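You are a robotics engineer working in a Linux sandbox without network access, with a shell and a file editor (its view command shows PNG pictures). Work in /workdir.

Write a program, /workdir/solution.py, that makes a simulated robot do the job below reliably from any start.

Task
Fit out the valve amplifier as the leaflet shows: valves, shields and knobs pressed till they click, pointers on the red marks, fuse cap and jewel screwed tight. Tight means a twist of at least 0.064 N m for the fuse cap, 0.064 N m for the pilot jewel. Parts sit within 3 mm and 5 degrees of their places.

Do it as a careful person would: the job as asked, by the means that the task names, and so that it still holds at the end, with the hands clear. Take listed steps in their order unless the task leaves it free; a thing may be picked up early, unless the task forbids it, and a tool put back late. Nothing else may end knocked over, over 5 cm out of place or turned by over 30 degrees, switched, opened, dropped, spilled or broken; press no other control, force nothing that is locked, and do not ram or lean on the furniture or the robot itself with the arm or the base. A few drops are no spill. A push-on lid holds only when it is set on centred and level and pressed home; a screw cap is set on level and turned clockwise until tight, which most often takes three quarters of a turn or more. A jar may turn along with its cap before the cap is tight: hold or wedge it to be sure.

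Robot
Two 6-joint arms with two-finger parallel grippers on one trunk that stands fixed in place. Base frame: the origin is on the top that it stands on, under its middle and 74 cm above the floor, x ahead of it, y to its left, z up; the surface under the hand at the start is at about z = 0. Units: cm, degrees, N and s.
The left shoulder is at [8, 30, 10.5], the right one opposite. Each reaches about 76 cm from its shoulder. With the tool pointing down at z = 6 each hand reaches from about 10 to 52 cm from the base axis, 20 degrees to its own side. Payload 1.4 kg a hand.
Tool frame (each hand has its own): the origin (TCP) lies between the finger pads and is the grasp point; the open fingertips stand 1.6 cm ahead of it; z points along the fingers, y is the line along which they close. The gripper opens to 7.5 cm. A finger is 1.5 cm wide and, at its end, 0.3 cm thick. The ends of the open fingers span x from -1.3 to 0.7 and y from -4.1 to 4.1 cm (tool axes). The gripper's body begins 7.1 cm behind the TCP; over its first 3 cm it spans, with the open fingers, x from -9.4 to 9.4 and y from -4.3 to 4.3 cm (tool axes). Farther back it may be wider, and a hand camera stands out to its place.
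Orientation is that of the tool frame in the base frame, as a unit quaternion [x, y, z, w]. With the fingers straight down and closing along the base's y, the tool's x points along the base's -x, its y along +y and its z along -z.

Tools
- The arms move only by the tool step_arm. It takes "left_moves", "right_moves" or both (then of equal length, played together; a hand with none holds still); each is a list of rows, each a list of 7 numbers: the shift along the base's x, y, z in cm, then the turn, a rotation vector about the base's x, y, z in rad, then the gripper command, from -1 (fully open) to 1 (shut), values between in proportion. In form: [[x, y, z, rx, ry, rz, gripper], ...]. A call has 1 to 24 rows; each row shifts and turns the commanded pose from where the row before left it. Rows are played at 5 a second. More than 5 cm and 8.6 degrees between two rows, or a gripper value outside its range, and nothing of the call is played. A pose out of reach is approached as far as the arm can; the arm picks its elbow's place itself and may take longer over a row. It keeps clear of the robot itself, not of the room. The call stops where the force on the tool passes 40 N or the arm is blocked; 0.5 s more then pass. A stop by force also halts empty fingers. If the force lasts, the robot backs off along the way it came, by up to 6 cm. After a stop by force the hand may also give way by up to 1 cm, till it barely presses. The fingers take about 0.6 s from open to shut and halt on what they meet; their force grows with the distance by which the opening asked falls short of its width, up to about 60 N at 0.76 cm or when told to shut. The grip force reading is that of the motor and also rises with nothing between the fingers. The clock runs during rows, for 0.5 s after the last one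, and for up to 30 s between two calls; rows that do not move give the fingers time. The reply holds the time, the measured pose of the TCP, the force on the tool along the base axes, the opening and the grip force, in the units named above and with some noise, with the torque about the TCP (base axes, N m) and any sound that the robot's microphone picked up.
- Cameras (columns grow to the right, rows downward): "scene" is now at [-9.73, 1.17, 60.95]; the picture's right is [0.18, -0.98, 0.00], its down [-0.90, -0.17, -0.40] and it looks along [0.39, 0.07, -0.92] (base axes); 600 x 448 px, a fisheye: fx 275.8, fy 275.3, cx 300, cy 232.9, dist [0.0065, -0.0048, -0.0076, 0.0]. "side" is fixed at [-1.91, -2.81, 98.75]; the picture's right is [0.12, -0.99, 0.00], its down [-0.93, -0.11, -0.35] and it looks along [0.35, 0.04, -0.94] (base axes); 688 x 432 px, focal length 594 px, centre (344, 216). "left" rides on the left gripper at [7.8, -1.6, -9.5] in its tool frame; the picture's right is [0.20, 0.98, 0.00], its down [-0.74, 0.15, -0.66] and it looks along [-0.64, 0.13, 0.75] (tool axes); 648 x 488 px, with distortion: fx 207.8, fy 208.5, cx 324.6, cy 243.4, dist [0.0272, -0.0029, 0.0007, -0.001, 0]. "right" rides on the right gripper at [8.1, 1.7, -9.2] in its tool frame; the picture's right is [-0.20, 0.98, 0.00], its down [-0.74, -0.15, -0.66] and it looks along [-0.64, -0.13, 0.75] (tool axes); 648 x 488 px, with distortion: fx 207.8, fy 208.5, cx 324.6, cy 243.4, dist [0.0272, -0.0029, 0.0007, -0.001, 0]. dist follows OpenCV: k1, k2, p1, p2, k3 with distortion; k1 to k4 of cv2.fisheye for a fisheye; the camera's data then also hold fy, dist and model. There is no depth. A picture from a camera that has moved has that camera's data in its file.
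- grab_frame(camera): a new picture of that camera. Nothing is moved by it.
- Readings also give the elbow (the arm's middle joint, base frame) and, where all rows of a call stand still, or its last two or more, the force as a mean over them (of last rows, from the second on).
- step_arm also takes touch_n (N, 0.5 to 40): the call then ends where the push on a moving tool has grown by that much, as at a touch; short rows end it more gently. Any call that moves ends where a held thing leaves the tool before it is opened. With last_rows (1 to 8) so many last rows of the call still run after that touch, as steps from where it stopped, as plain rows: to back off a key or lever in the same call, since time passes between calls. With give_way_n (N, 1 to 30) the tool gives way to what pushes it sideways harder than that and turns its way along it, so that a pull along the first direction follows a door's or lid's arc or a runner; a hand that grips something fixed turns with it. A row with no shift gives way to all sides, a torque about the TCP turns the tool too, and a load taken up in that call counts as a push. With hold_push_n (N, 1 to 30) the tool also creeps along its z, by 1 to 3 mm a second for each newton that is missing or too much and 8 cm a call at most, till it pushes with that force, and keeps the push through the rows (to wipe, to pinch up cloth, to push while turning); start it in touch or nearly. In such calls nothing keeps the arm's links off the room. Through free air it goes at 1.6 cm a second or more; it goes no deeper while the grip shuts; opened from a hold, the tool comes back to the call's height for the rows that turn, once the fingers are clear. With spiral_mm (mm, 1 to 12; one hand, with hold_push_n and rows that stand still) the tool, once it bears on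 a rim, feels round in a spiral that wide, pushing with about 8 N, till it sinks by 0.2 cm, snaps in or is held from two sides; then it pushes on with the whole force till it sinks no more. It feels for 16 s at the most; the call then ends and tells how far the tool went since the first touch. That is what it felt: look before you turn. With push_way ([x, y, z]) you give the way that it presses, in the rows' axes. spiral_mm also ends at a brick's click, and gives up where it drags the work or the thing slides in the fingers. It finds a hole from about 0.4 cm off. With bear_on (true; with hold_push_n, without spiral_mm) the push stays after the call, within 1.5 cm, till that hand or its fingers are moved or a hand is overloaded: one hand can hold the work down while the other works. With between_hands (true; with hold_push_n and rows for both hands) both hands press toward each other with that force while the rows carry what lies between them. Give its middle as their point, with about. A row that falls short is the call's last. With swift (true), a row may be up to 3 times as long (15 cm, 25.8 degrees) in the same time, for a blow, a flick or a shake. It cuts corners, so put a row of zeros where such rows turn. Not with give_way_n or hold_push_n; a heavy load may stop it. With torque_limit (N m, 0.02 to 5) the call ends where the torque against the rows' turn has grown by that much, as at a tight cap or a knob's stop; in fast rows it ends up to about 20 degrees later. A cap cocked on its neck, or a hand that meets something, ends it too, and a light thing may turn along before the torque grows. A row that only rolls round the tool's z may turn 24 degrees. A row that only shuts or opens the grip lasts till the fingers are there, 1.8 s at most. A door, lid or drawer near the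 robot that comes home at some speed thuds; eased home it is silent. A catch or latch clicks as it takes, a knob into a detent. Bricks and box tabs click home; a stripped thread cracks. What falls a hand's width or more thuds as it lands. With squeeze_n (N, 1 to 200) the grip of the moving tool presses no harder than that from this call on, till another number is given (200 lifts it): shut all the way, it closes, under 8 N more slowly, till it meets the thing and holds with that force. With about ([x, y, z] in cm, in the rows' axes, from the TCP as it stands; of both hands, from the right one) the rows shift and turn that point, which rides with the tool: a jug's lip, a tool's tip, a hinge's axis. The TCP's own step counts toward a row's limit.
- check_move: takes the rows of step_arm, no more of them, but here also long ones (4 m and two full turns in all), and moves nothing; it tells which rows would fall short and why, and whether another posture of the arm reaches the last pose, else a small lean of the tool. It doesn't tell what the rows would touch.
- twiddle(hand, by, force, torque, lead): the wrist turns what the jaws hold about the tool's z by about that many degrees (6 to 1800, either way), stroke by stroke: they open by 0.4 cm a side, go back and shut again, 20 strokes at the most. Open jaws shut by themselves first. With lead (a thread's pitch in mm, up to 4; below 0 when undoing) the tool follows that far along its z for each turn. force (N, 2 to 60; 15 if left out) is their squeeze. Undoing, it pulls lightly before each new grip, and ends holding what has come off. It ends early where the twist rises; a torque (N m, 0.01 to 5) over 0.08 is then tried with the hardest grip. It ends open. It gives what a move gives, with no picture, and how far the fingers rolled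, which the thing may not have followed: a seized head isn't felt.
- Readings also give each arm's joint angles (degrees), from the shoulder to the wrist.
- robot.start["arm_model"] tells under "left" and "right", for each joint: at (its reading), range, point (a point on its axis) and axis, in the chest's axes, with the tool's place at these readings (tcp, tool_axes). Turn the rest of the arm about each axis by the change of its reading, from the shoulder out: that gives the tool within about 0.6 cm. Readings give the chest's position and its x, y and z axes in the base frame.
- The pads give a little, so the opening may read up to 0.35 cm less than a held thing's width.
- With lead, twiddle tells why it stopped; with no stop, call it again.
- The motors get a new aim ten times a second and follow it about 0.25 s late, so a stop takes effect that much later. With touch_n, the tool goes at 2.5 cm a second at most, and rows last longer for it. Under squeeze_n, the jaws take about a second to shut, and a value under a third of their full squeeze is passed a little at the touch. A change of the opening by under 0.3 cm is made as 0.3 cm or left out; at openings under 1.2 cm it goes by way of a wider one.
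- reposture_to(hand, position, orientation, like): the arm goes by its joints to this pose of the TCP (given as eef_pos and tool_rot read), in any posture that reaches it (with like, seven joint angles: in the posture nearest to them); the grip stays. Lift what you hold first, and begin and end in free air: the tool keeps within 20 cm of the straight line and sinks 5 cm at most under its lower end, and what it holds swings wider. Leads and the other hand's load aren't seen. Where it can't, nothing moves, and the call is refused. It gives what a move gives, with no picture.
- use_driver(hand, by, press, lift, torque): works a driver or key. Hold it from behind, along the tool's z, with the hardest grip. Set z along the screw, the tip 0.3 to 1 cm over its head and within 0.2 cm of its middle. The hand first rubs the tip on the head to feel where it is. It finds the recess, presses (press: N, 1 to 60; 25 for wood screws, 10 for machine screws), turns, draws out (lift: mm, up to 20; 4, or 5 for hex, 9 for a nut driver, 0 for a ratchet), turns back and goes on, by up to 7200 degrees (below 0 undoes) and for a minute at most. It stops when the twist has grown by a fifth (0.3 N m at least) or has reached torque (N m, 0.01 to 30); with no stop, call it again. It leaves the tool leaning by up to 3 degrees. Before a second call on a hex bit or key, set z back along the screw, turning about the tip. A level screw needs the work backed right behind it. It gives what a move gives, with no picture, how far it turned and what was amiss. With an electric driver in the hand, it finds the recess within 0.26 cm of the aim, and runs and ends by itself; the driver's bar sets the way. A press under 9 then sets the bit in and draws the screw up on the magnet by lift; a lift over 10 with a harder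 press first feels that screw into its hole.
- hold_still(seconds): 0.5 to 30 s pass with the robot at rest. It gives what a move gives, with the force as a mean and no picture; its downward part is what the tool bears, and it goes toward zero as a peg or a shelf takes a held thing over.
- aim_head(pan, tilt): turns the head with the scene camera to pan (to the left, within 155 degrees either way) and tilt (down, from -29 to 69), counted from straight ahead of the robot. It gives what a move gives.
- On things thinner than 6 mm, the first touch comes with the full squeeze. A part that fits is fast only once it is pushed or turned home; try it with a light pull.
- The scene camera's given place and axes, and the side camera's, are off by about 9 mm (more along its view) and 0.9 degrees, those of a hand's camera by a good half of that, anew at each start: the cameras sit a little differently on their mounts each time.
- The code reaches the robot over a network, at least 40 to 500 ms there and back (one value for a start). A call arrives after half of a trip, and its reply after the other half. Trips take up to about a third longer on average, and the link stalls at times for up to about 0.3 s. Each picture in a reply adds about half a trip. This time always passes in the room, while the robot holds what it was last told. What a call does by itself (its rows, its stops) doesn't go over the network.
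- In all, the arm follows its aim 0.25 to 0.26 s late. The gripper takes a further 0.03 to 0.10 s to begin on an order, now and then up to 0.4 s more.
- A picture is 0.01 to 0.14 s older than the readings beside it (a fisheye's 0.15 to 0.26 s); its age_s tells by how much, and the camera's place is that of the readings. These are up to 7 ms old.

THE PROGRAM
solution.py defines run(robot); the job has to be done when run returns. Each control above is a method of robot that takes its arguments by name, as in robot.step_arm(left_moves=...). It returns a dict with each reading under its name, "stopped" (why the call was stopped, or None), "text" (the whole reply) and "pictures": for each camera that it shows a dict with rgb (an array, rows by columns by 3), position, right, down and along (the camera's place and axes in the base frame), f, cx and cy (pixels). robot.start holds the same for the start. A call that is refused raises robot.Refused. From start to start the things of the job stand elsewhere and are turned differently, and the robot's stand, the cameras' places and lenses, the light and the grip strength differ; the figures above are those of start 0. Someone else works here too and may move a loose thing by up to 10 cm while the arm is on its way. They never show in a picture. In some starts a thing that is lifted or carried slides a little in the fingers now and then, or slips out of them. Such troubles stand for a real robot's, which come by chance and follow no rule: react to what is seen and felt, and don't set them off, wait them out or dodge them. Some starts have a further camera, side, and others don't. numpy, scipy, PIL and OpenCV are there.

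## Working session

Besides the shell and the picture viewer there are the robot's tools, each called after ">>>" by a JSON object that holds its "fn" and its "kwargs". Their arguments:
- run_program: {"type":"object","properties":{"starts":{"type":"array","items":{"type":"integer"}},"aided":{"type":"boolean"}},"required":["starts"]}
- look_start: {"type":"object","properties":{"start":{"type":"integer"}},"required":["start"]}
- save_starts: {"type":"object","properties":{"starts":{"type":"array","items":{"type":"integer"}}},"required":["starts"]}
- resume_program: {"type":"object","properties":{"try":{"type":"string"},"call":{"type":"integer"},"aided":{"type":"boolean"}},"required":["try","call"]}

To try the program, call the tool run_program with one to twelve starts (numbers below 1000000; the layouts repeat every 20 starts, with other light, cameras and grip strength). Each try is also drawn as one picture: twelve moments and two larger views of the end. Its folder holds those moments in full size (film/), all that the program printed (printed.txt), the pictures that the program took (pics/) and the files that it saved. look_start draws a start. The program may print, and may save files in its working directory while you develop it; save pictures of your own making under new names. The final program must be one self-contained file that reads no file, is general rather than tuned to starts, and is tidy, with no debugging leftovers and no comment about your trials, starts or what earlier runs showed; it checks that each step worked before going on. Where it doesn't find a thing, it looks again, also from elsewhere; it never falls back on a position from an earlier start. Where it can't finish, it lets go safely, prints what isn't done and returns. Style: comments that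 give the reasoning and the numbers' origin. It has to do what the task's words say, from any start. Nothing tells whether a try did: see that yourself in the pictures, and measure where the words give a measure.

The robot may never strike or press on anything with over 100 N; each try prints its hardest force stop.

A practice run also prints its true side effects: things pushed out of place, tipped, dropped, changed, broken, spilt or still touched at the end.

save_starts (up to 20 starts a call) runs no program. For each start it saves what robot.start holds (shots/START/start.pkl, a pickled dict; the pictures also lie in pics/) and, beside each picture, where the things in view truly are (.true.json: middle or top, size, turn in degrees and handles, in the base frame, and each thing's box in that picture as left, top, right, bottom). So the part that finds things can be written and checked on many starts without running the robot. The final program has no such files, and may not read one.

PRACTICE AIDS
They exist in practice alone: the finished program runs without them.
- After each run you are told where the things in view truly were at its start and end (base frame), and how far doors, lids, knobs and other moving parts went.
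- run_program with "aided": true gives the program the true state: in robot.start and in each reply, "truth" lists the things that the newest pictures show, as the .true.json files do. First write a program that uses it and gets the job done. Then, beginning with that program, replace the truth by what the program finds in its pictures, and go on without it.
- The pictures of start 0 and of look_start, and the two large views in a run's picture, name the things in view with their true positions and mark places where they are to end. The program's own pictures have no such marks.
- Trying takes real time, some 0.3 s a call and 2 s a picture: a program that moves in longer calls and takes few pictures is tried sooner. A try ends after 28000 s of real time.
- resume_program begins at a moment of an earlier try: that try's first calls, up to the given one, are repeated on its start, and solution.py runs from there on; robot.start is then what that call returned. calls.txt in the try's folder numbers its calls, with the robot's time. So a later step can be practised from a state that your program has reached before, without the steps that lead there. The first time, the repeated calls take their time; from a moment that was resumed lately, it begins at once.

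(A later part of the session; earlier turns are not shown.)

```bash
NOM={'rectifier valve':[(2,24.5)],'power valve':[(8.5,24.5),(8.5,31)],'preamp valve':[(9,-23.5-5*k) for k in range(3)],'valve shield':[(1.5,-21.5-6.2*k) for k in range(3)]}
class D: clock=0;truth=None;T=None;n=0;job=None;reply=None;views=[];flex=False
def P(*a): __builtins__['print']('%5.0f'%D.clock,*a,file=OUT,flush=True) if isinstance(__builtins__,dict) else __builtins__.print('%5.0f'%D.clock,*a,file=OUT,flush=True)
def print(*a):
    import builtins;P('PRINT',*a);builtins.print(*a)
def true_chassis(truth):
    t=truth[0];c=np.array(t['centre'][:2]);a=t['yaw']+90;num=den=0
    for t in truth[1:]:
        if t['name'] not in NOM: continue
        p=(np.array(t['centre'][:2])-c)@yaw(a)[:2,:2];n=min(map(np.array,NOM[t['name']]),key=lambda n:np.linalg.norm(n-p))
        num+=n[0]*p[1]-n[1]*p[0];den+=n@n
    return pose([*c,PANEL_HEIGHT],yaw(a+np.degrees(num/(den or 1))))
def things(truth):
    out=[]
    for t in (truth or []) if D.T is not None else []:
        if t['name'] in KINDS:
            k=KINDS[t['name']];p=carry(inverse(D.T),t['centre'])-UP*k.length/2;a=wrap(t['yaw']+90-heading_of(D.T))
            if k is KNOB: p=p-yaw(a)[:,0]*.2
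            out.append((k,p,a,t['tilt']))
    return out
def nearest(kind,p):
    c=[t for t in things(D.truth) if t[0] is kind]
    return min(c,key=lambda t:np.linalg.norm(t[1]-p)) if c else None
class Spy:
    def __init__(s,r): s.r=r;s.start=r.start;s.Refused=r.Refused
    def __getattr__(s,n):
        def f(**k):
            D.n+=1
            try: r=getattr(s.r,n)(**k)
            except s.Refused as e: P('   ! refused',D.n,n,e);raise
            D.clock=r.get('clock',D.clock)
            if n=='grab_frame': D.truth=r.get('truth');D.pic=k['camera']
            else:
                D.reply=r;LOG.append(dict(what='call',n=D.n,name=n,clock=D.clock,**{x:r.get(x) for sd in('left','right') for x in(sd+'_eef_pos',sd+'_contact_force',sd+'_moment',sd+'_gripper_width')}))
            x=[l[:150] for l in r['text'].splitlines() if not l.startswith(('left_','right_','clock','chest','head','left joints','right joints','stops so far'))]
            if x and (n!='grab_frame' or 'heard' in r['text']): P('   !',D.n,n,x)
            return r
        return f
def wrapm(cls,name):
    def deco(f):
        old=getattr(cls,name);setattr(cls,name,lambda self,*a,**k:f(old,self,*a,**k))
    return deco
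@wrapm(Hand,'look')
def _(old,self):
    v=old(self);v.n=D.n;v.side=self.side;D.views=D.views[-2:]+[v]
    LOG.append(dict(what='view',n=D.n,side=self.side,given=v.given,frame=v.frame,marks=v.marks,fingers=v.fingers,truth=[(k.name,p,a,t) for k,p,a,t in things(D.truth)],posts=D.job.obstacles.table(()),clock=D.clock))
    return v
@wrapm(Hand,'settle')
def _(old,self,goal,*a,**k):
    n=D.n;old(self,goal,*a,**k);P('    settle x%d'%(D.n-n),step_between(goal,self.true())[:3],'lead',self.lead)
@wrapm(Hand,'press')
def _(old,h,goal,forces):
    r=old(h,goal,forces);P('    press %.0f'%forces[-1],(h.true()@h.held)[:3,3],np.array(D.reply[h.side+'_contact_force']),h.width,h.clicks)
    if D.flex and r and round(forces[-1]) in(14,20,26,32):
        c=h.calibration;saved=c.state.copy(),c.cover.copy(),dict(c.last_seen);before=h.true();rest=np.arange(51)[c.FIRST[h.side]:][c.REST]
        c.cover[rest,rest]+=np.r_[[.7]*3,[.05]*3]**2;v=h.look();after=h.true();c.state,c.cover,c.last_seen=saved
        tip=(h.arm.forward(h.joints)@h.held)[:3,3];t=nearest(h.part.kind,(after@h.held)[:3,3])
        P('    flex',v.marks,step_between(before,after)*[1,1,1,57.3,57.3,57.3],t and t[1:])
        LOG.append(dict(what='flex',kind=h.part.kind.name,side=h.side,marks=v.marks,before=before,after=after,held=h.held,N=forces[-1],force=D.reply[h.side+'_contact_force'],Jtip=h.arm.jacobian(h.joints,tip),Jtool=h.arm.jacobian(h.joints,h.read[:3,3]),chassis=c.chassis(),clicks=h.clicks,sag=c.state[c.FIRST[h.side]:][c.SAG],truth=t and t[1:]))
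    return r
def report(tag,job,views,kind,found,expected,score):
    t=nearest(kind,found[:3,3])
    P('  ',tag,D.n,'marks',[v.marks for v in views],'score',score,'at',found[:3,3],'moved',found[:3,3]-expected[:3,3],'tilt %.1f'%np.degrees(np.arccos(min(found[2,2],1))),'yaw %.1f'%heading_of(found),
      *(('| err',found[:3,3]-t[1],'tilt',t[3],'yaw %.1f'%t[2]) if t else ()))
    LOG.append(dict(what=tag,views=[v.n for v in views],kind=kind.name,found=found,expected=expected,score=score,truth=t and t[1:],hands=[(h.side,h.true(),h.held,h.width) for h in job.hands]))
@wrapm(Job,'sight')
def _(old,self,views,part,*a):
    f,s=old(self,views,part,*a);report('sight' if len(views)==1 else 'check',self,views,part.kind,f,part.frame,round(float(s),2));return f,s
@wrapm(Job,'measure')
def _(old,self,hand,seat):
    held=hand.held;r=old(self,hand,seat);k=hand.part.kind;f=hand.true()@hand.held;hide=self.hiding(k,np.array(seat))
    report('measure',self,D.views[-2:],k,f,hand.true()@held,np.r_[[k.shape.score([v],f[None],hide)[0] for v in D.views[-2:]],SLIPS[hand.belief.argmax()]*[1,1,57.3]]);return r
@wrapm(Job,'grasp')
def _(old,self,hand,part,tilt,heading):
    P(' grasp',hand.side,tilt,round(heading),part.frame[:3,3]);r=old(self,hand,part,tilt,heading);P(' grasped',r,D.n,hand.width)
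    if r: LOG.append(dict(what='grasped',kind=part.kind.name,n=D.n,truth=None,hands=[(h.side,h.true(),h.held,h.width) for h in self.hands]))
    return r
@wrapm(Job,'has_left')
def _(old,self,view,part):
    r=old(self,view,part)
    if r: t=nearest(part.kind,part.frame[:3,3]);P('  has left',view.n,part.kind.name,part.frame[:3,3],t and t[1])
    return r
@wrapm(Job,'adopt')
def _(old,self,finds):
    old(self,finds);seen={}
    for l in LOG[-9:]:
        if l['what']=='view' and l['n'] in [v.n for v in D.views]:
            for t in l['truth']: seen[t[0],tuple(t[1].round())]=t
    LOG.append(dict(what='survey',views=[v.n for v in D.views],truth=list(seen.values()),finds=[(f.kind.name,f.frame,f.score,f in self.loose) for f in finds]))
    P('survey',D.n,[v.marks for v in D.views],'; '.join('%s%s %s %.2f'%('' if f in self.loose else '~',f.kind.name.replace('valve','').strip(),f.frame[:2,3].round(1),f.score) for f in sorted(finds,key=lambda f:-f.score) if f in self.loose or f.score>.42))
@wrapm(Job,'fit')
def _(old,self,kind,seat):
    P('==',kind.name,seat,'call',D.n,'cpu %.0f'%time.process_time());return old(self,kind,seat)
@wrapm(Job,'tighten')
def _(old,self,kind,seat):
    P('== tighten',D.n);n=len(LOG)
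    try: old(self,kind,seat)
    finally:
        h=self.hands[seat[1]<0];P('   mz',np.array([l[h.side+'_moment'][2] for l in LOG[n:] if l['what']=='call' and abs(l[h.side+'_gripper_width']-2)<.3][1::2]))
        if D.T is not None: h.look();t=nearest(kind,np.array([*seat,0]));P('   after',t and t[1:])
@wrapm(Job,'set_down')
def _(old,self,hand,spot):
    P(' set_down',D.n,spot[:3,3],round(heading_of(spot)));old(self,hand,spot)
@wrapm(Job,'recover')
def _(old,self):
    P(' recover',D.n,[(h.true()[:3,3],h.width) for h in self.hands])
    if D.T is not None:
        for cam in('left','right','scene'):
            self.robot.grab_frame(camera=cam);P('   truth',cam,[(k.name,p,round(a),t) for k,p,a,t in things(D.truth) if t>3 or k is self.steps[0][0]] if self.steps else '')
    old(self)
@wrapm(Job,'__init__')
def _(old,self,robot):
    if 'truth' in robot.start: D.T=true_chassis(robot.start['truth'])
    old(self,Spy(robot));D.job=self
_run=run
def run(robot):
    try: _run(robot)
    except Exception: P(traceback.format_exc());raise
    finally: P('END',D.n,'cpu %.0f'%time.process_time());pickle.dump(LOG,open('log.pkl','wb'))
E
echo 'D.flex=True' > dev/x2.py
python3 dev/build.py dev/dbg.py dev/x2.py; python3 -m pyflakes dev/lib.py 2>&1 | head -5
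cat > tmp/plan.py <<'E'
import sys,pickle,json,time;sys.path.insert(0,'/workdir/dev')
from lib import *
np.set_printoptions(precision=1,suppress=True,linewidth=200)
NOM=[(RECTIFIER,2,24.5,-4.82,0),(POWER,8.5,24.5,-4.82,0),(POWER,8.5,31,-4.82,0)]+[(PREAMP,9,-23.5-5*k,-5.4,0) for k in range(3)]+[(SHIELD,1.5,-21.5-6.2*k,-5.4,0) for k in range(3)]+[(FUSE,2,31,-5.4,0),(CAP,-5.7,30,-5.4,0),(JEWEL,-5.7,23.5,-5.4,0)]+[(KNOB,-5.8,y,-5.4,a) for y,a in((-21.3,35),(-27.4,-50),(-33.6,15))]
def make(s):
    class R: start=pickle.load(open(f'/workdir/shots/{s}/start.pkl','rb'))
    J=Job(R);t=json.load(open(f'/workdir/shots/{s}/pics/000_side.true.json'))['things'][0];J.calibration.set_chassis(*t['centre'][:2],t['yaw']+90,.5)
    for k,x,y,z,a in NOM: J.stand(Part(k,None),standing((x,y),z,a))
    return J
if __name__=='__main__':
  for s in map(int,sys.argv[1:]):
    J=make(s);o=[]
    for (kind,seat),p in zip(STEPS,list(J.loose)):
        try:
            h,t=J.plan(p,seat);post=J.obstacles.posts.pop(p);m=J.heading_to_set(h,kind,inverse(kind.grip(t)),seat);J.obstacles.posts[p]=post
            o.append('%s%d%s'%(h.side[0],t,'P' if m[1] is None else '?' if min(m[0],J.heading_to_take(h,p,t)[0])<.6 else ''))
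        except Failed: o.append('NONE')
        J.spots+=[p.frame[:3,3]]*(not kind.racked);J.stand(p,standing(seat,kind.home,0));J.obstacles.posts[seat]=J.forget(p)
        if kind in SCREWED:
            try: o[-1]+='/%d'%J.screwing_arc(J.hands[seat[1]<0],kind,seat)[0]
            except Failed: o[-1]+='/NONE'
    print(s,J.calibration.chassis()[:2,3],*o,flush=True)
E
python3 tmp/plan.py 0 1 2 3 4 5 6 7 8 9 & python3 tmp/plan.py 10 11 12 13 14 15 16 17 18 19; wait
```

```text
python3.13: No module named pyflakes
0 [33.3  2.1] l20 l25 l25 r40 r40 r40 r35 r35 r40 l10 l20/15 l20/25 r30 r20 r20
10 [32.5 -3. ] l20 l25 l25 r40 r40 r40 r30 r40 r45 l10 l20/15 l30/25 r20 r25 r25
1 [32.6  1.5] l15 l25 l25 r40 r40 r40 r35 r40 r40 l10 l15/15 l20/25 r25 r20 r25
11 [33.3  1.5] l15 l25 l25 r40 r40 r40 r35 r40 r40 l10 l20/15 l20/25 r25 r20 r25
2 [33.   1.6] l15 l25 l25 r40 r40 r40 r35 r40 r45 l10 l20/15 l20/25 r25 r20 r20
12 [32.8  5.4] l15 l25 l20 r40 r40 r40 r35 r35 r45 l10 l20/15 l20/25 r35 r20 r20
3 [32.5  2. ] l15 l25 l25 r40 r40 r40 r35 r35 r40 l10 l15/15 l20/25 r25 r20 r20
13 [32.5  2. ] l15 l25 l25 r40 r40 r40 r35 r35 r40 l10 l20/15 l20/25 r25 r20 r20
4 [32.5  2. ] l15 l25 l25 r40 r40 r40 r35 r35 r40 l10 l20/15 l20/25 r25 r20 r20
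14 [32.6  2.5] l15 l25 l20 r40 r40 r40 r35 r35 r40 l10 l20/15 l20/25 r30 r20 r20
15 [32.5  2. ] l15 l25 l25 r40 r40 r40 r35 r35 r40 l10 l15/15 l20/25 r25 r20 r20
5 [27.5 -2.6] l15 l25 l25 r40 r40 r40 r35 r30 r45 l10 l10/10 l20/25 r0P r20 r0P
16 [32.5  2. ] l15 l25 l25 r40 r40 r40 r35 r35 r40 l10 l20/15 l20/25 r25 r20 r20
6 [32.5  2. ] l15 l25 l25 r40 r40 r40 r35 r35 r40 l10 l20/15 l20/25 r25 r20 r20
17 [32.6  1.8] l15 l25 l25 r40 r40 r40 r35 r40 r45 l10 l20/15 l20/25 r25 r20 r20
7 [28.2  1.7] l15 l25 l20 r40 r40 r40 r35 r40 r40 l10 l10/15 l15/25 r10P r20 r-10P
18 [32.5  2. ] l15 l25 l25 r40 r40 r40 r35 r35 r40 l10 l15/15 l20/25 r25 r20 r20
8 [27.5 -3. ] l15 l25 l25 r40 r40 r40 r35 r35 r40 l10 l10/10 l20/25 r0P r20 r20
19 [32.9  1.1] l15 l25 l25 r40 r40 r40 r35 r40 r40 l10 l15/15 l20/25 r25 r20 r25
9 [32.5  7. ] l15 l25 l20 r40 r40 r40 r40 r40 r45 l10 l20/15 l20/25 r40 r25 r20
```

```bash
cd /workdir && ls && ls dev runs | head -80 && wc -l dev/*.py solution.py
```

```text
dev
pics
runs
shots
solution.py
start0
tmp
dev:
base0.py
build.py
dbg.py
geo.py
lib.py
p1_core.py
p2_panel.py
p3_parts.py
p4_motion.py
p5_job.py
s1.py
s2.py
s3.py
s4.py
s5.py
s6.py
x1.py
x2.py

runs:
002_start3
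003_start6
004_start6
005_start6
006_start13
006_start15
006_start16
007_start6
008_start5
008_start7
008_start9
009_start5
010_start0
010_start1
010_start10
010_start11
010_start15
010_start16
010_start2
010_start3
010_start5
010_start6
010_start7
010_start9
011_start0
012_start0
    64 dev/base0.py
     6 dev/build.py
   125 dev/dbg.py
    22 dev/geo.py
  1625 dev/lib.py
   214 dev/p1_core.py
   242 dev/p2_panel.py
   283 dev/p3_parts.py
   329 dev/p4_motion.py
   535 dev/p5_job.py
    13 dev/s1.py
    44 dev/s2.py
    20 dev/s3.py
    71 dev/s4.py
   180 dev/s5.py
    29 dev/s6.py
    51 dev/x1.py
     1 dev/x2.py
  1751 solution.py
  5605 total
```

```bash
cd /workdir && cat dev/p1_*.py dev/p2_*.py
```

```text
import base64
import contextlib
import dataclasses
import functools
import itertools
import re
import zlib

import cv2
import numpy as np
from scipy.spatial.transform import Rotation

# ---------------------------------------------------------------------------------------------
# Poses are 4 x 4 matrices, lengths are in cm. The chassis frame has its origin in the middle of
# the panel, x toward the transformers, y to the left and z up.
# ---------------------------------------------------------------------------------------------

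UP = np.array([0.0, 0.0, 1.0])
PANEL_HEIGHT = 6.52                  # over the table; the chassis stands on the job board
TABLE_Z, MAT_Z, RACK_Z = -PANEL_HEIGHT, -5.4, -3.7  # table, board's mat and racks' top, from the panel


class Failed(Exception):
    """A step didn't work; the text tells what is amiss."""


def unit(v):
    return v / (np.linalg.norm(v, axis=-1, keepdims=True) + 1e-12)


def turn(vector):
    return cv2.Rodrigues(np.asarray(vector, float))[0]


def turn_of(rotation):
    return Rotation.from_matrix(rotation[:3, :3]).as_rotvec()


def yaw(degrees):
    return turn(UP * np.radians(degrees))


def wrap(degrees):
    return (degrees + 180) % 360 - 180


def pose(place, rotation=np.eye(3)):
    result = np.eye(4)
    result[:3, :3], result[:3, 3] = rotation, place
    return result


def inverse(frame):
    return pose(-frame[:3, 3] @ frame[:3, :3], frame[:3, :3].T)


def carry(frame, points):
    return np.asarray(points, float) @ frame[:3, :3].T + frame[:3, 3]


def nudged(frame, step):
    """The frame shifted by step[:3] and turned about its own origin by step[3:], in outer axes."""
    return pose(frame[:3, 3] + step[:3], turn(step[3:]) @ frame[:3, :3])


def step_between(first, second):
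    return np.r_[second[:3, 3] - first[:3, 3], turn_of(second[:3, :3] @ first[:3, :3].T)]


def raised(frame, height):
    return pose(frame[:3, 3] + UP * height, frame[:3, :3])


def pointing(tilt, heading):
    """Tool axes with the fingers `tilt` degrees off straight down, toward `heading`, jaws level."""
    return yaw(heading) @ turn([0, -np.radians(tilt), 0]) @ np.diag([-1.0, 1.0, -1.0])


class Arm:
    """Kinematics from robot.start["arm_model"], in degrees. Its third joint is a dummy."""

    JOINTS = [0, 1, 3, 4, 5, 6]

    def __init__(self, start, side):
        model, chest = start["arm_model"][side], np.array(start["chest position"])
        self.at = np.array(model["at"])[self.JOINTS]
        self.low, self.high = np.array(model["range"])[self.JOINTS].T
        self.points = np.array(model["point"])[self.JOINTS] + chest
        self.axes = unit(np.array(model["axis"])[self.JOINTS])
        axes = Rotation.from_matrix(np.array(model["tool_axes"]).T).as_matrix()
        self.tool = pose(np.array(model["tcp"]) + chest, axes)
        self.foot = self.points[0]

    def chain(self, joints):
        """The tool's pose, and a point on each joint's axis with its direction."""
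        frame, points, axes = np.eye(4), [], []
        for point, axis, angle in zip(self.points, self.axes, np.radians(joints - self.at)):
            points.append(frame[:3, :3] @ point + frame[:3, 3])
            axes.append(frame[:3, :3] @ axis)
            rotation = turn(axis * angle)
            frame = frame @ pose(point - rotation @ point, rotation)
        return frame @ self.tool, np.array(points), np.array(axes)

    def forward(self, joints):
        return self.chain(joints)[0]

    def jacobian(self, joints, at):
        """Shift (cm) of the point `at` and turn (rad), for one radian of each joint."""
        _, points, axes = self.chain(joints)
        return np.vstack([np.cross(axes, at - points).T, axes.T])

    def solve(self, goal, joints):
        """Joint angles for a pose, or None. A radian counts as 20 cm, about the hand's length."""
        weight = np.array([1, 1, 1, 20, 20, 20.0])
        joints = np.array(joints, float)
        for _ in range(25):
            frame, points, axes = self.chain(joints)
            error = step_between(frame, goal) * weight
            if np.abs(error).max() < 2e-3:
                return joints
            slope = np.vstack([np.cross(axes, frame[:3, 3] - points).T, axes.T * 20])
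            change = np.linalg.solve(slope.T @ slope + 0.02 * np.eye(6), slope.T @ error)
            joints += np.degrees(change) * min(1, 0.5 / np.abs(change).max())
        return None

    def room(self, joints):
        """Degrees to the nearest joint limit; the stretched elbow (at about 15) counts as one."""
        if joints is None:
            return -90.0
        return min((joints - self.low).min(), (self.high - joints).min(), joints[2] - 22)

    def weight_torques(self, joints):
        """Rough torque (N m) of the links' weight on each joint: it only shapes the sag."""
        frame, points, axes = self.chain(joints)
        middles = [(points[1] + points[2]) / 2, (points[2] + points[3]) / 2,
                   frame[:3, 3] - 11 * frame[:3, 2]]
        newtons = [15, 10, 12]
        return np.array([sum(newtons[k] * np.cross(middles[k] - points[j], -UP) @ axes[j] / 100
                             for k in range(max(min(j, 3) - 1, 0), 3)) for j in range(6)])


class View:
    """A picture with its lens. The camera (x right, y down) is said to be at `given` in the base
    frame; `frame` is where it truly is in the chassis frame, once that is known."""

    def __init__(self, picture):
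        self.rgb = np.asarray(picture["rgb"], np.float32)
        self.focal = np.array([picture["f"], picture.get("fy", picture["f"])], float)
        self.centre = np.array([picture["cx"], picture["cy"]], float)
        self.dist = np.array(picture.get("dist", np.zeros(5)), float)
        self.fisheye = picture.get("model") == "fisheye"
        axes = np.array([picture["right"], picture["down"], picture["along"]], float).T
        self.given = pose(picture["position"], Rotation.from_matrix(axes).as_matrix())
        self.frame = self.given
        self.marks = 0  # how many marks of the panel's print placed this view
        self.fingers = []  # tool pose and opening of each hand that may hide things
        self.fields = {}

    def pixels(self, points, frame=None):
        frame = self.frame if frame is None else frame
        local = (np.asarray(points, float) - frame[:3, 3]) @ frame[:3, :3]
        if self.fisheye:
            radius = np.hypot(local[..., 0], local[..., 1]) + 1e-9
            angle = np.arctan2(radius, local[..., 2])
            bent = angle * np.polyval(np.r_[self.dist[::-1], 1], angle ** 2)
            return local[..., :2] * (bent / radius)[..., None] * self.focal + self.centre
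        k1, k2, p1, p2, k3 = self.dist
        depth = np.maximum(local[..., 2], 1e-3)
        x, y = local[..., 0] / depth, local[..., 1] / depth
        r2 = np.minimum(x * x + y * y, 5)  # beyond the picture's corners the polynomial folds back
        gain = 1 + r2 * (k1 + r2 * (k2 + r2 * k3))
        bent = np.stack([x * gain + 2 * p1 * x * y + p2 * (r2 + 2 * x * x),
                         y * gain + p1 * (r2 + 2 * y * y) + 2 * p2 * x * y], -1)
        return bent * self.focal + self.centre

    def pixel_slopes(self, points, frame):
        """Pixels, and how they move with a small step (see nudged) of the camera."""
        pixels = self.pixels(points, frame)
        moved = [self.pixels(points, nudged(frame, step)) for step in 1e-5 * np.eye(6)]
        return pixels, (np.stack(moved, -1) - pixels[..., None]) / 1e-5

    def inside(self, pixels, margin=2):
        size = np.array(self.rgb.shape[1::-1]) - 1
        return ((pixels > margin) & (pixels < size - margin)).all(-1)

    def sample(self, pixels, image=None, how=cv2.INTER_CUBIC):
        """The picture (or an image of its size) at an array of pixels with two leading axes."""
        where = np.clip(pixels, -10, 5000).astype(np.float32)
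        image = self.rgb if image is None else image
        return cv2.remap(image, where, None, how, borderMode=cv2.BORDER_REPLICATE)

    def edge_field(self, blur):
        """Toward the brighter side at each pixel, in the colour that changes most there.

        The length is near 1 on a clear edge and near 0 where only grain (about 3 grey levels)
        changes the picture, so that a glare counts no more than any other edge.
        """
        if blur not in self.fields:
            smooth = cv2.GaussianBlur(self.rgb, (0, 0), blur)
            slopes = np.stack(np.gradient(smooth, axis=(1, 0)), -1)
            strongest = (slopes ** 2).sum(-1).argmax(-1)
            slope = np.take_along_axis(slopes, strongest[..., None, None], 2)[:, :, 0]
            floor = (1.6 + 0.018 * smooth.mean(-1, keepdims=True)) / (blur + 0.3)
            self.fields[blur] = slope / np.sqrt((slope ** 2).sum(-1, keepdims=True) + floor ** 2)
        return self.fields[blur]


def level_grid(x_range, y_range, z, per_cm):
    """Points of a level plane as a map seen from the robot: rows toward -x, columns toward -y."""
    xs = x_range[1] - (np.arange(round((x_range[1] - x_range[0]) * per_cm)) + 0.5) / per_cm
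    ys = y_range[1] - (np.arange(round((y_range[1] - y_range[0]) * per_cm)) + 0.5) / per_cm
    return np.stack(np.broadcast_arrays(xs[:, None], ys[None, :], z), -1)


# ---------------------------------------------------------------------------------------------
# The arms' readings are millimetres and degrees off, so the hand cameras are placed by the
# lettering and dials on the panel, and each such fix teaches a model of the arms' errors.
# ---------------------------------------------------------------------------------------------

# The panel's print from x = 3 to -8 and y = 15 to -15 cm: 16 pixels a cm, 2 bits of ink a pixel.
PRINT_PER_CM = 16
PRINT = np.frombuffer(zlib.decompress(base64.b64decode("""
@PRINT@
""")), np.uint8)
PRINT = (PRINT[:, None] >> np.array([6, 4, 2, 0]) & 3).reshape(176, 480).astype(np.float32) / 3

# Marks on the print as (x, y, half height, half width). Whole words can be told apart from afar;
# small pieces stay usable where a finger or a part hides their neighbours.
ROWS_Y = (5.8, 0.0, -5.8)
WORDS = ([(2.3, 5.8, 0.4, 1.95), (-4.17, 12.2, 0.5, 1.8), (-4.17, -12.2, 0.5, 1.3),
          (-6.8, 11.85, 0.6, 2.8), (-6.8, -11.95, 0.5, 1.9)]
         + [(2.3, y, 0.4, 1.2) for y in ROWS_Y[1:]]
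         + [(-7.55, y, 0.38, 1.35) for y in ROWS_Y]
         + [(-0.4, y + 2.3, 0.45, 0.55) for y in ROWS_Y]
         + [(-3.5, y, 0.8, 1.25) for y in ROWS_Y])
PIECES = ([(2.3, y, 0.4, 0.7) for y in (7.0, 5.8, 4.6, 0.55, -0.55, -5.25, -6.35)]
          + [(-4.17, y, 0.45, 0.9) for y in (13.0, 11.3, -12.2)]
          + [(-6.8, y, 0.55, 0.95) for y in (13.6, 11.85, 10.1, -11.1, -12.8)]
          + [(-7.55, y + side, 0.38, 0.7) for y in ROWS_Y for side in (-0.6, 0.6)]
          + [(-0.4, y + 2.3, 0.42, 0.5) for y in ROWS_Y]
          + [(-3.3, y, 0.65, 0.4) for y in ROWS_Y]
          + [(x, y + side * dy, 0.35, 0.4) for y in ROWS_Y for side in (-1, 1)
             for x, dy in ((-3.87, 0.83), (-4.47, 1.43), (-5.3, 1.65), (-6.13, 1.43))])


def peak_offset(before, at, after):
    """Where a parabola through three samples has its top, counted from the middle one."""
    return 0.5 * (before - after) / np.minimum(before - 2 * at + after, -1e-9)


def match_print(view, camera, marks, reach, peaks):
    """Looks for marks within `reach` cm of where the camera (in the chassis frame) would see them.

    Gives the marks' numbers, their points on the panel and the pixels where they were found.
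    """
    scale, pad = PRINT_PER_CM, int(reach * PRINT_PER_CM) + 1
    edge = (pad + 8) / scale
    grid = level_grid((-8 - edge, 3 + edge), (-15 - edge, 15 + edge), 0, scale)
    pixels = view.pixels(grid, camera)
    green = cv2.GaussianBlur(view.sample(pixels, view.rgb[..., 1].copy()), (0, 0), 0.6)
    # Ink is the share of light missing against the paper nearby, so shadows drop out.
    paper = cv2.morphologyEx(cv2.GaussianBlur(green, (0, 0), 0.8), cv2.MORPH_CLOSE, np.ones((9, 9)))
    ink = np.clip(1 - (green + 4) / (paper + 4), -0.1, 1)
    sheet = cv2.copyMakeBorder(PRINT, *[pad + 8] * 4, cv2.BORDER_CONSTANT)
    taps = np.stack(np.meshgrid(np.arange(-6, 7), np.arange(-6, 7), indexing="ij"), -1)
    found = []
    for number, (x, y, high, wide) in enumerate(marks):
        row, col = int((3 + edge - x) * scale), int((15 + edge - y) * scale)
        high, wide = int(high * scale), int(wide * scale)
        slope = np.stack([pixels[row + 1, col], pixels[row, col + 1]], 1) - pixels[row, col, :, None]
        coarsest = np.linalg.svd(slope, compute_uv=False)[1] * scale  # pixels a cm
        if not view.inside(pixels[row, col], 4) or coarsest < 2.5:
            continue
        # Blur the print as the camera does: by about 0.7 of its pixels.
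        blur = np.exp(-0.5 * np.sum((taps @ slope.T) ** 2, -1) / 0.7 ** 2).astype(np.float32)
        patch = sheet[row - high - 6:row + high + 7, col - wide - 6:col + wide + 7]
        patch = cv2.filter2D(patch, -1, blur / blur.sum())[6:-6, 6:-6]
        area = ink[row - high - pad:row + high + pad + 1, col - wide - pad:col + wide + pad + 1]
        score = cv2.matchTemplate(area, patch, cv2.TM_CCOEFF_NORMED)
        for _ in range(peaks):
            v, u = np.unravel_index(score.argmax(), score.shape)
            if score[v, u] < (0.5 if peaks > 1 else 0.68):
                break
            contrast = area[v:v + 2 * high + 1, u:u + 2 * wide + 1].std() / patch.std()
            if 0 < min(u, v) and max(u, v) < 2 * pad and 0.25 < contrast < 2:
                shift = np.array([v + peak_offset(*score[v - 1:v + 2, u]) - pad,
                                  u + peak_offset(*score[v, u - 1:u + 2]) - pad, 0]) / scale
                found.append((number, grid[row, col], view.pixels(grid[row, col] - shift, camera)))
            score[max(v - 5, 0):v + 6, max(u - 8, 0):u + 9] = 0
    return [np.array(column) for column in zip(*found)] if found else [np.zeros(0)] * 3


class Calibration:
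    """A Kalman filter over both arms' errors and the chassis' place.

    For each arm: joint offsets (rad), sag (rad per N m), the camera's seat on the hand (cm and
    rad, tool axes) and a rest that holds only near the present pose (cm and rad, base axes).
    """

    OFFSET, SAG, SEAT, REST = (slice(6 * k, 6 * k + 6) for k in range(4))
    FIRST = {"left": 0, "right": 24}
    CHASSIS = slice(48, 51)
    REST_SPREAD = np.r_[[0.15] * 3, np.radians([0.35] * 3)]

    def __init__(self, arms, seats):
        self.arms, self.seats = arms, seats
        # The spreads follow the task's figures: 2 to 6 degrees at the tool, 5 mm at the camera.
        spread = np.r_[np.radians([1, 1.5, 1.5, 2, 2, 2]), np.radians([0.1, 0.3, 0.3, 0.5, 0.5, 0.1]),
                       [0.5] * 3, np.radians([0.6] * 3), self.REST_SPREAD]
        self.state = np.zeros(51)
        self.cover = np.diag(np.r_[spread, spread, 0, 0, 0] ** 2)
        self.last_seen = {}

    def set_chassis(self, x, y, degrees, spread):
        self.state[self.CHASSIS] = x, y, np.radians(degrees)
        self.cover[self.CHASSIS, :] = self.cover[:, self.CHASSIS] = 0
        self.cover[self.CHASSIS, self.CHASSIS] = np.diag([spread, spread, spread / 25]) ** 2

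    def located(self):
        """Whether a hand camera has seen the chassis; the head alone may be 4 cm off."""
        return self.cover[48, 48] < 1.5 ** 2

    def chassis(self, state=None):
        x, y, angle = (self.state if state is None else state)[self.CHASSIS]
        return pose([x, y, PANEL_HEIGHT], turn(UP * angle))

    def kept(self, side, read):
        """The share of the rest that still holds: it fades over some 8 cm or 25 degrees."""
        step = step_between(self.last_seen.get(side, read), read)
        return np.exp(-np.linalg.norm(step[:3]) / 8 - np.linalg.norm(step[3:]) / 0.45)

    def tool(self, side, read, joints, state=None):
        """The tool's true pose in the chassis frame for a reading."""
        own = (self.state if state is None else state)[self.FIRST[side]:]
        arm = self.arms[side]
        error = own[self.OFFSET] + own[self.SAG] * arm.weight_torques(joints)
        true = arm.forward(joints + np.degrees(error)) @ inverse(arm.forward(joints)) @ read
        return inverse(self.chassis(state)) @ nudged(true, own[self.REST] * self.kept(side, read))

    def seat(self, side, state=None):
        """The camera's true pose in the tool frame."""
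        own = (self.state if state is None else state)[self.FIRST[side]:]
        return nudged(self.seats[side], own[self.SEAT])

    def camera(self, side, read, joints, state):
        """The camera's pose in the chassis frame, and its step for a change of the state."""
        chassis = self.chassis(state)
        tool = chassis @ self.tool(side, read, joints, state)
        camera, arm = tool @ self.seat(side, state), self.arms[side]
        slope = np.zeros((6, 51))
        own = slope[:, self.FIRST[side]:]
        own[:, self.OFFSET] = arm.jacobian(joints, camera[:3, 3])
        own[:, self.SAG] = own[:, self.OFFSET] * arm.weight_torques(joints)
        own[:, self.SEAT] = np.kron(np.eye(2), tool[:3, :3])
        own[:, self.REST] = np.eye(6)
        own[:3, 21:24] = np.cross(np.eye(3), camera[:3, 3] - tool[:3, 3]).T
        slope[:2, 48:50] = -np.eye(2)
        slope[:, 50] = -np.r_[np.cross(UP, camera[:3, 3] - chassis[:3, 3]), UP]
        return inverse(chassis) @ camera, np.kron(np.eye(2), chassis[:3, :3].T) @ slope

    def updated(self, model, seen, noise, state):
        """State and covariance after pixels `seen`; model(state) gives pixels and their slopes."""
        for lenience in (8, 4, 2, 2):
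            pixels, slope = model(state)
            miss = np.linalg.norm(seen - pixels, axis=1)
            spread = np.repeat(noise ** 2 + (miss / lenience) ** 2 + (miss > 6 * lenience * noise) * 1e4, 2)
            slope = slope.reshape(-1, 51)
            gain = np.linalg.solve(slope @ self.cover @ slope.T + np.diag(spread), slope @ self.cover).T
            state = self.state + gain @ ((seen - pixels).ravel() + slope @ (state - self.state))
        cover = self.cover - gain @ slope @ self.cover
        return state, (cover + cover.T) / 2

    def place(self, view, side, joints):
        """Sets the view's true pose, from the panel's print as far as it is in sight."""
        read = view.given @ inverse(self.seats[side])
        rest = np.arange(51)[self.FIRST[side]:][self.REST]
        fade = np.ones(51)
        fade[rest] = 0.9 * self.kept(side, read)
        self.state, self.cover = self.state * fade, self.cover * np.outer(fade, fade)
        self.cover[rest, rest] += (1 - fade[rest] ** 2) * self.REST_SPREAD ** 2
        self.cover[self.CHASSIS, self.CHASSIS] += np.diag([0.01, 0.01, 0.0004]) ** 2
        self.last_seen[side] = read

        def model(points):
            def predict(state):
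                camera, slope = self.camera(side, read, joints, state)
                pixels, moves = view.pixel_slopes(points, camera)
                return pixels, moves @ slope
            return predict

        state = self.guess_from_words(view, model, self.camera(side, read, joints, self.state)[0])
        for reach in (0.4, 0.25):
            _, points, seen = match_print(view, self.camera(side, read, joints, state)[0], PIECES, reach, 1)
            if len(points) < 4:
                view.marks = 0
                break
            state, cover = self.updated(model(points), seen, 0.25, state)
            view.marks = int((np.linalg.norm(model(points)(state)[0] - seen, axis=1) < 0.8).sum())
        if view.marks >= max(4, 0.6 * len(points)):
            self.state, self.cover = state, cover
        else:
            view.marks = 0
        view.frame = self.camera(side, read, joints, self.state)[0]
        return view

    def learn_fingertips(self, side, views):
        """Ties the camera to the grip, from views with fully open jaws before changing ground.

        Only the fingers are dark in all of them, so the brightest of each pixel outlines them.
        """
        bright = np.max([cv2.GaussianBlur(view.rgb.mean(2), (0, 0), 0.5) for view in views], 0)
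        tips = np.array([[0.6, -3.88, 1.6], [0.6, 3.88, 1.6]])  # the corners toward the camera
        along, across = np.meshgrid(np.arange(-35, 22, 0.2), np.arange(-30, 30, 0.2), indexing="ij")
        seen = []
        for tip in tips:
            end, root = views[0].pixels([tip, tip - [0.6, 0, 3]], self.seat(side))
            way = unit(end - root)
            normal = way[::-1] * [1, -1]
            grey = views[0].sample(end + along[..., None] * way + across[..., None] * normal, bright)
            labels = cv2.connectedComponents(np.uint8(grey < np.percentile(grey, [3, 60]).mean()))[1]
            finger = labels == np.bincount(labels[0], labels[0] > 0).argmax()
            last = along[finger].max()
            seen.append(end + way * last + normal * across[finger & (along > last - 2)].mean())

        def predict(state):
            pixels, moves = views[0].pixel_slopes(tips, self.seat(side, state))
            slope = np.zeros((2, 2, 51))
            slope[..., self.FIRST[side]:][..., self.SEAT] = moves
            return pixels, slope

        if np.abs(predict(self.state)[0] - seen).max() > 12:
            return False
        self.state, self.cover = self.updated(predict, np.array(seen), 0.4, self.state)
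        return True

    def guess_from_words(self, view, model, camera):
        """A first state: the one that three whole words suggest and most others agree with."""
        numbers, points, seen = match_print(view, camera, WORDS, 3.5 if self.located() else 6.5, 2)
        if len(set(numbers)) < 3:
            return self.state
        pixels, slope = model(points)(self.state)
        flat, miss = slope.reshape(-1, 51), (seen - pixels).ravel()
        joint = flat @ self.cover @ flat.T
        best, best_state = 3.0, self.state
        for trio in itertools.combinations(range(len(points)), 3):
            if len(set(numbers[list(trio)])) < 3:
                continue
            rows = (2 * np.array(trio)[:, None] + [0, 1]).ravel()
            pull = np.linalg.solve(joint[np.ix_(rows, rows)] + 0.7 * np.eye(6), miss[rows])
            left = np.linalg.norm((miss - joint[:, rows] @ pull).reshape(-1, 2), axis=1)
            score = np.exp(-(left / 3) ** 2).sum() - pull @ miss[rows] / 40
            if score > best:
                best, best_state = score, self.state + self.cover @ flat[rows].T @ pull
        return best_state
```

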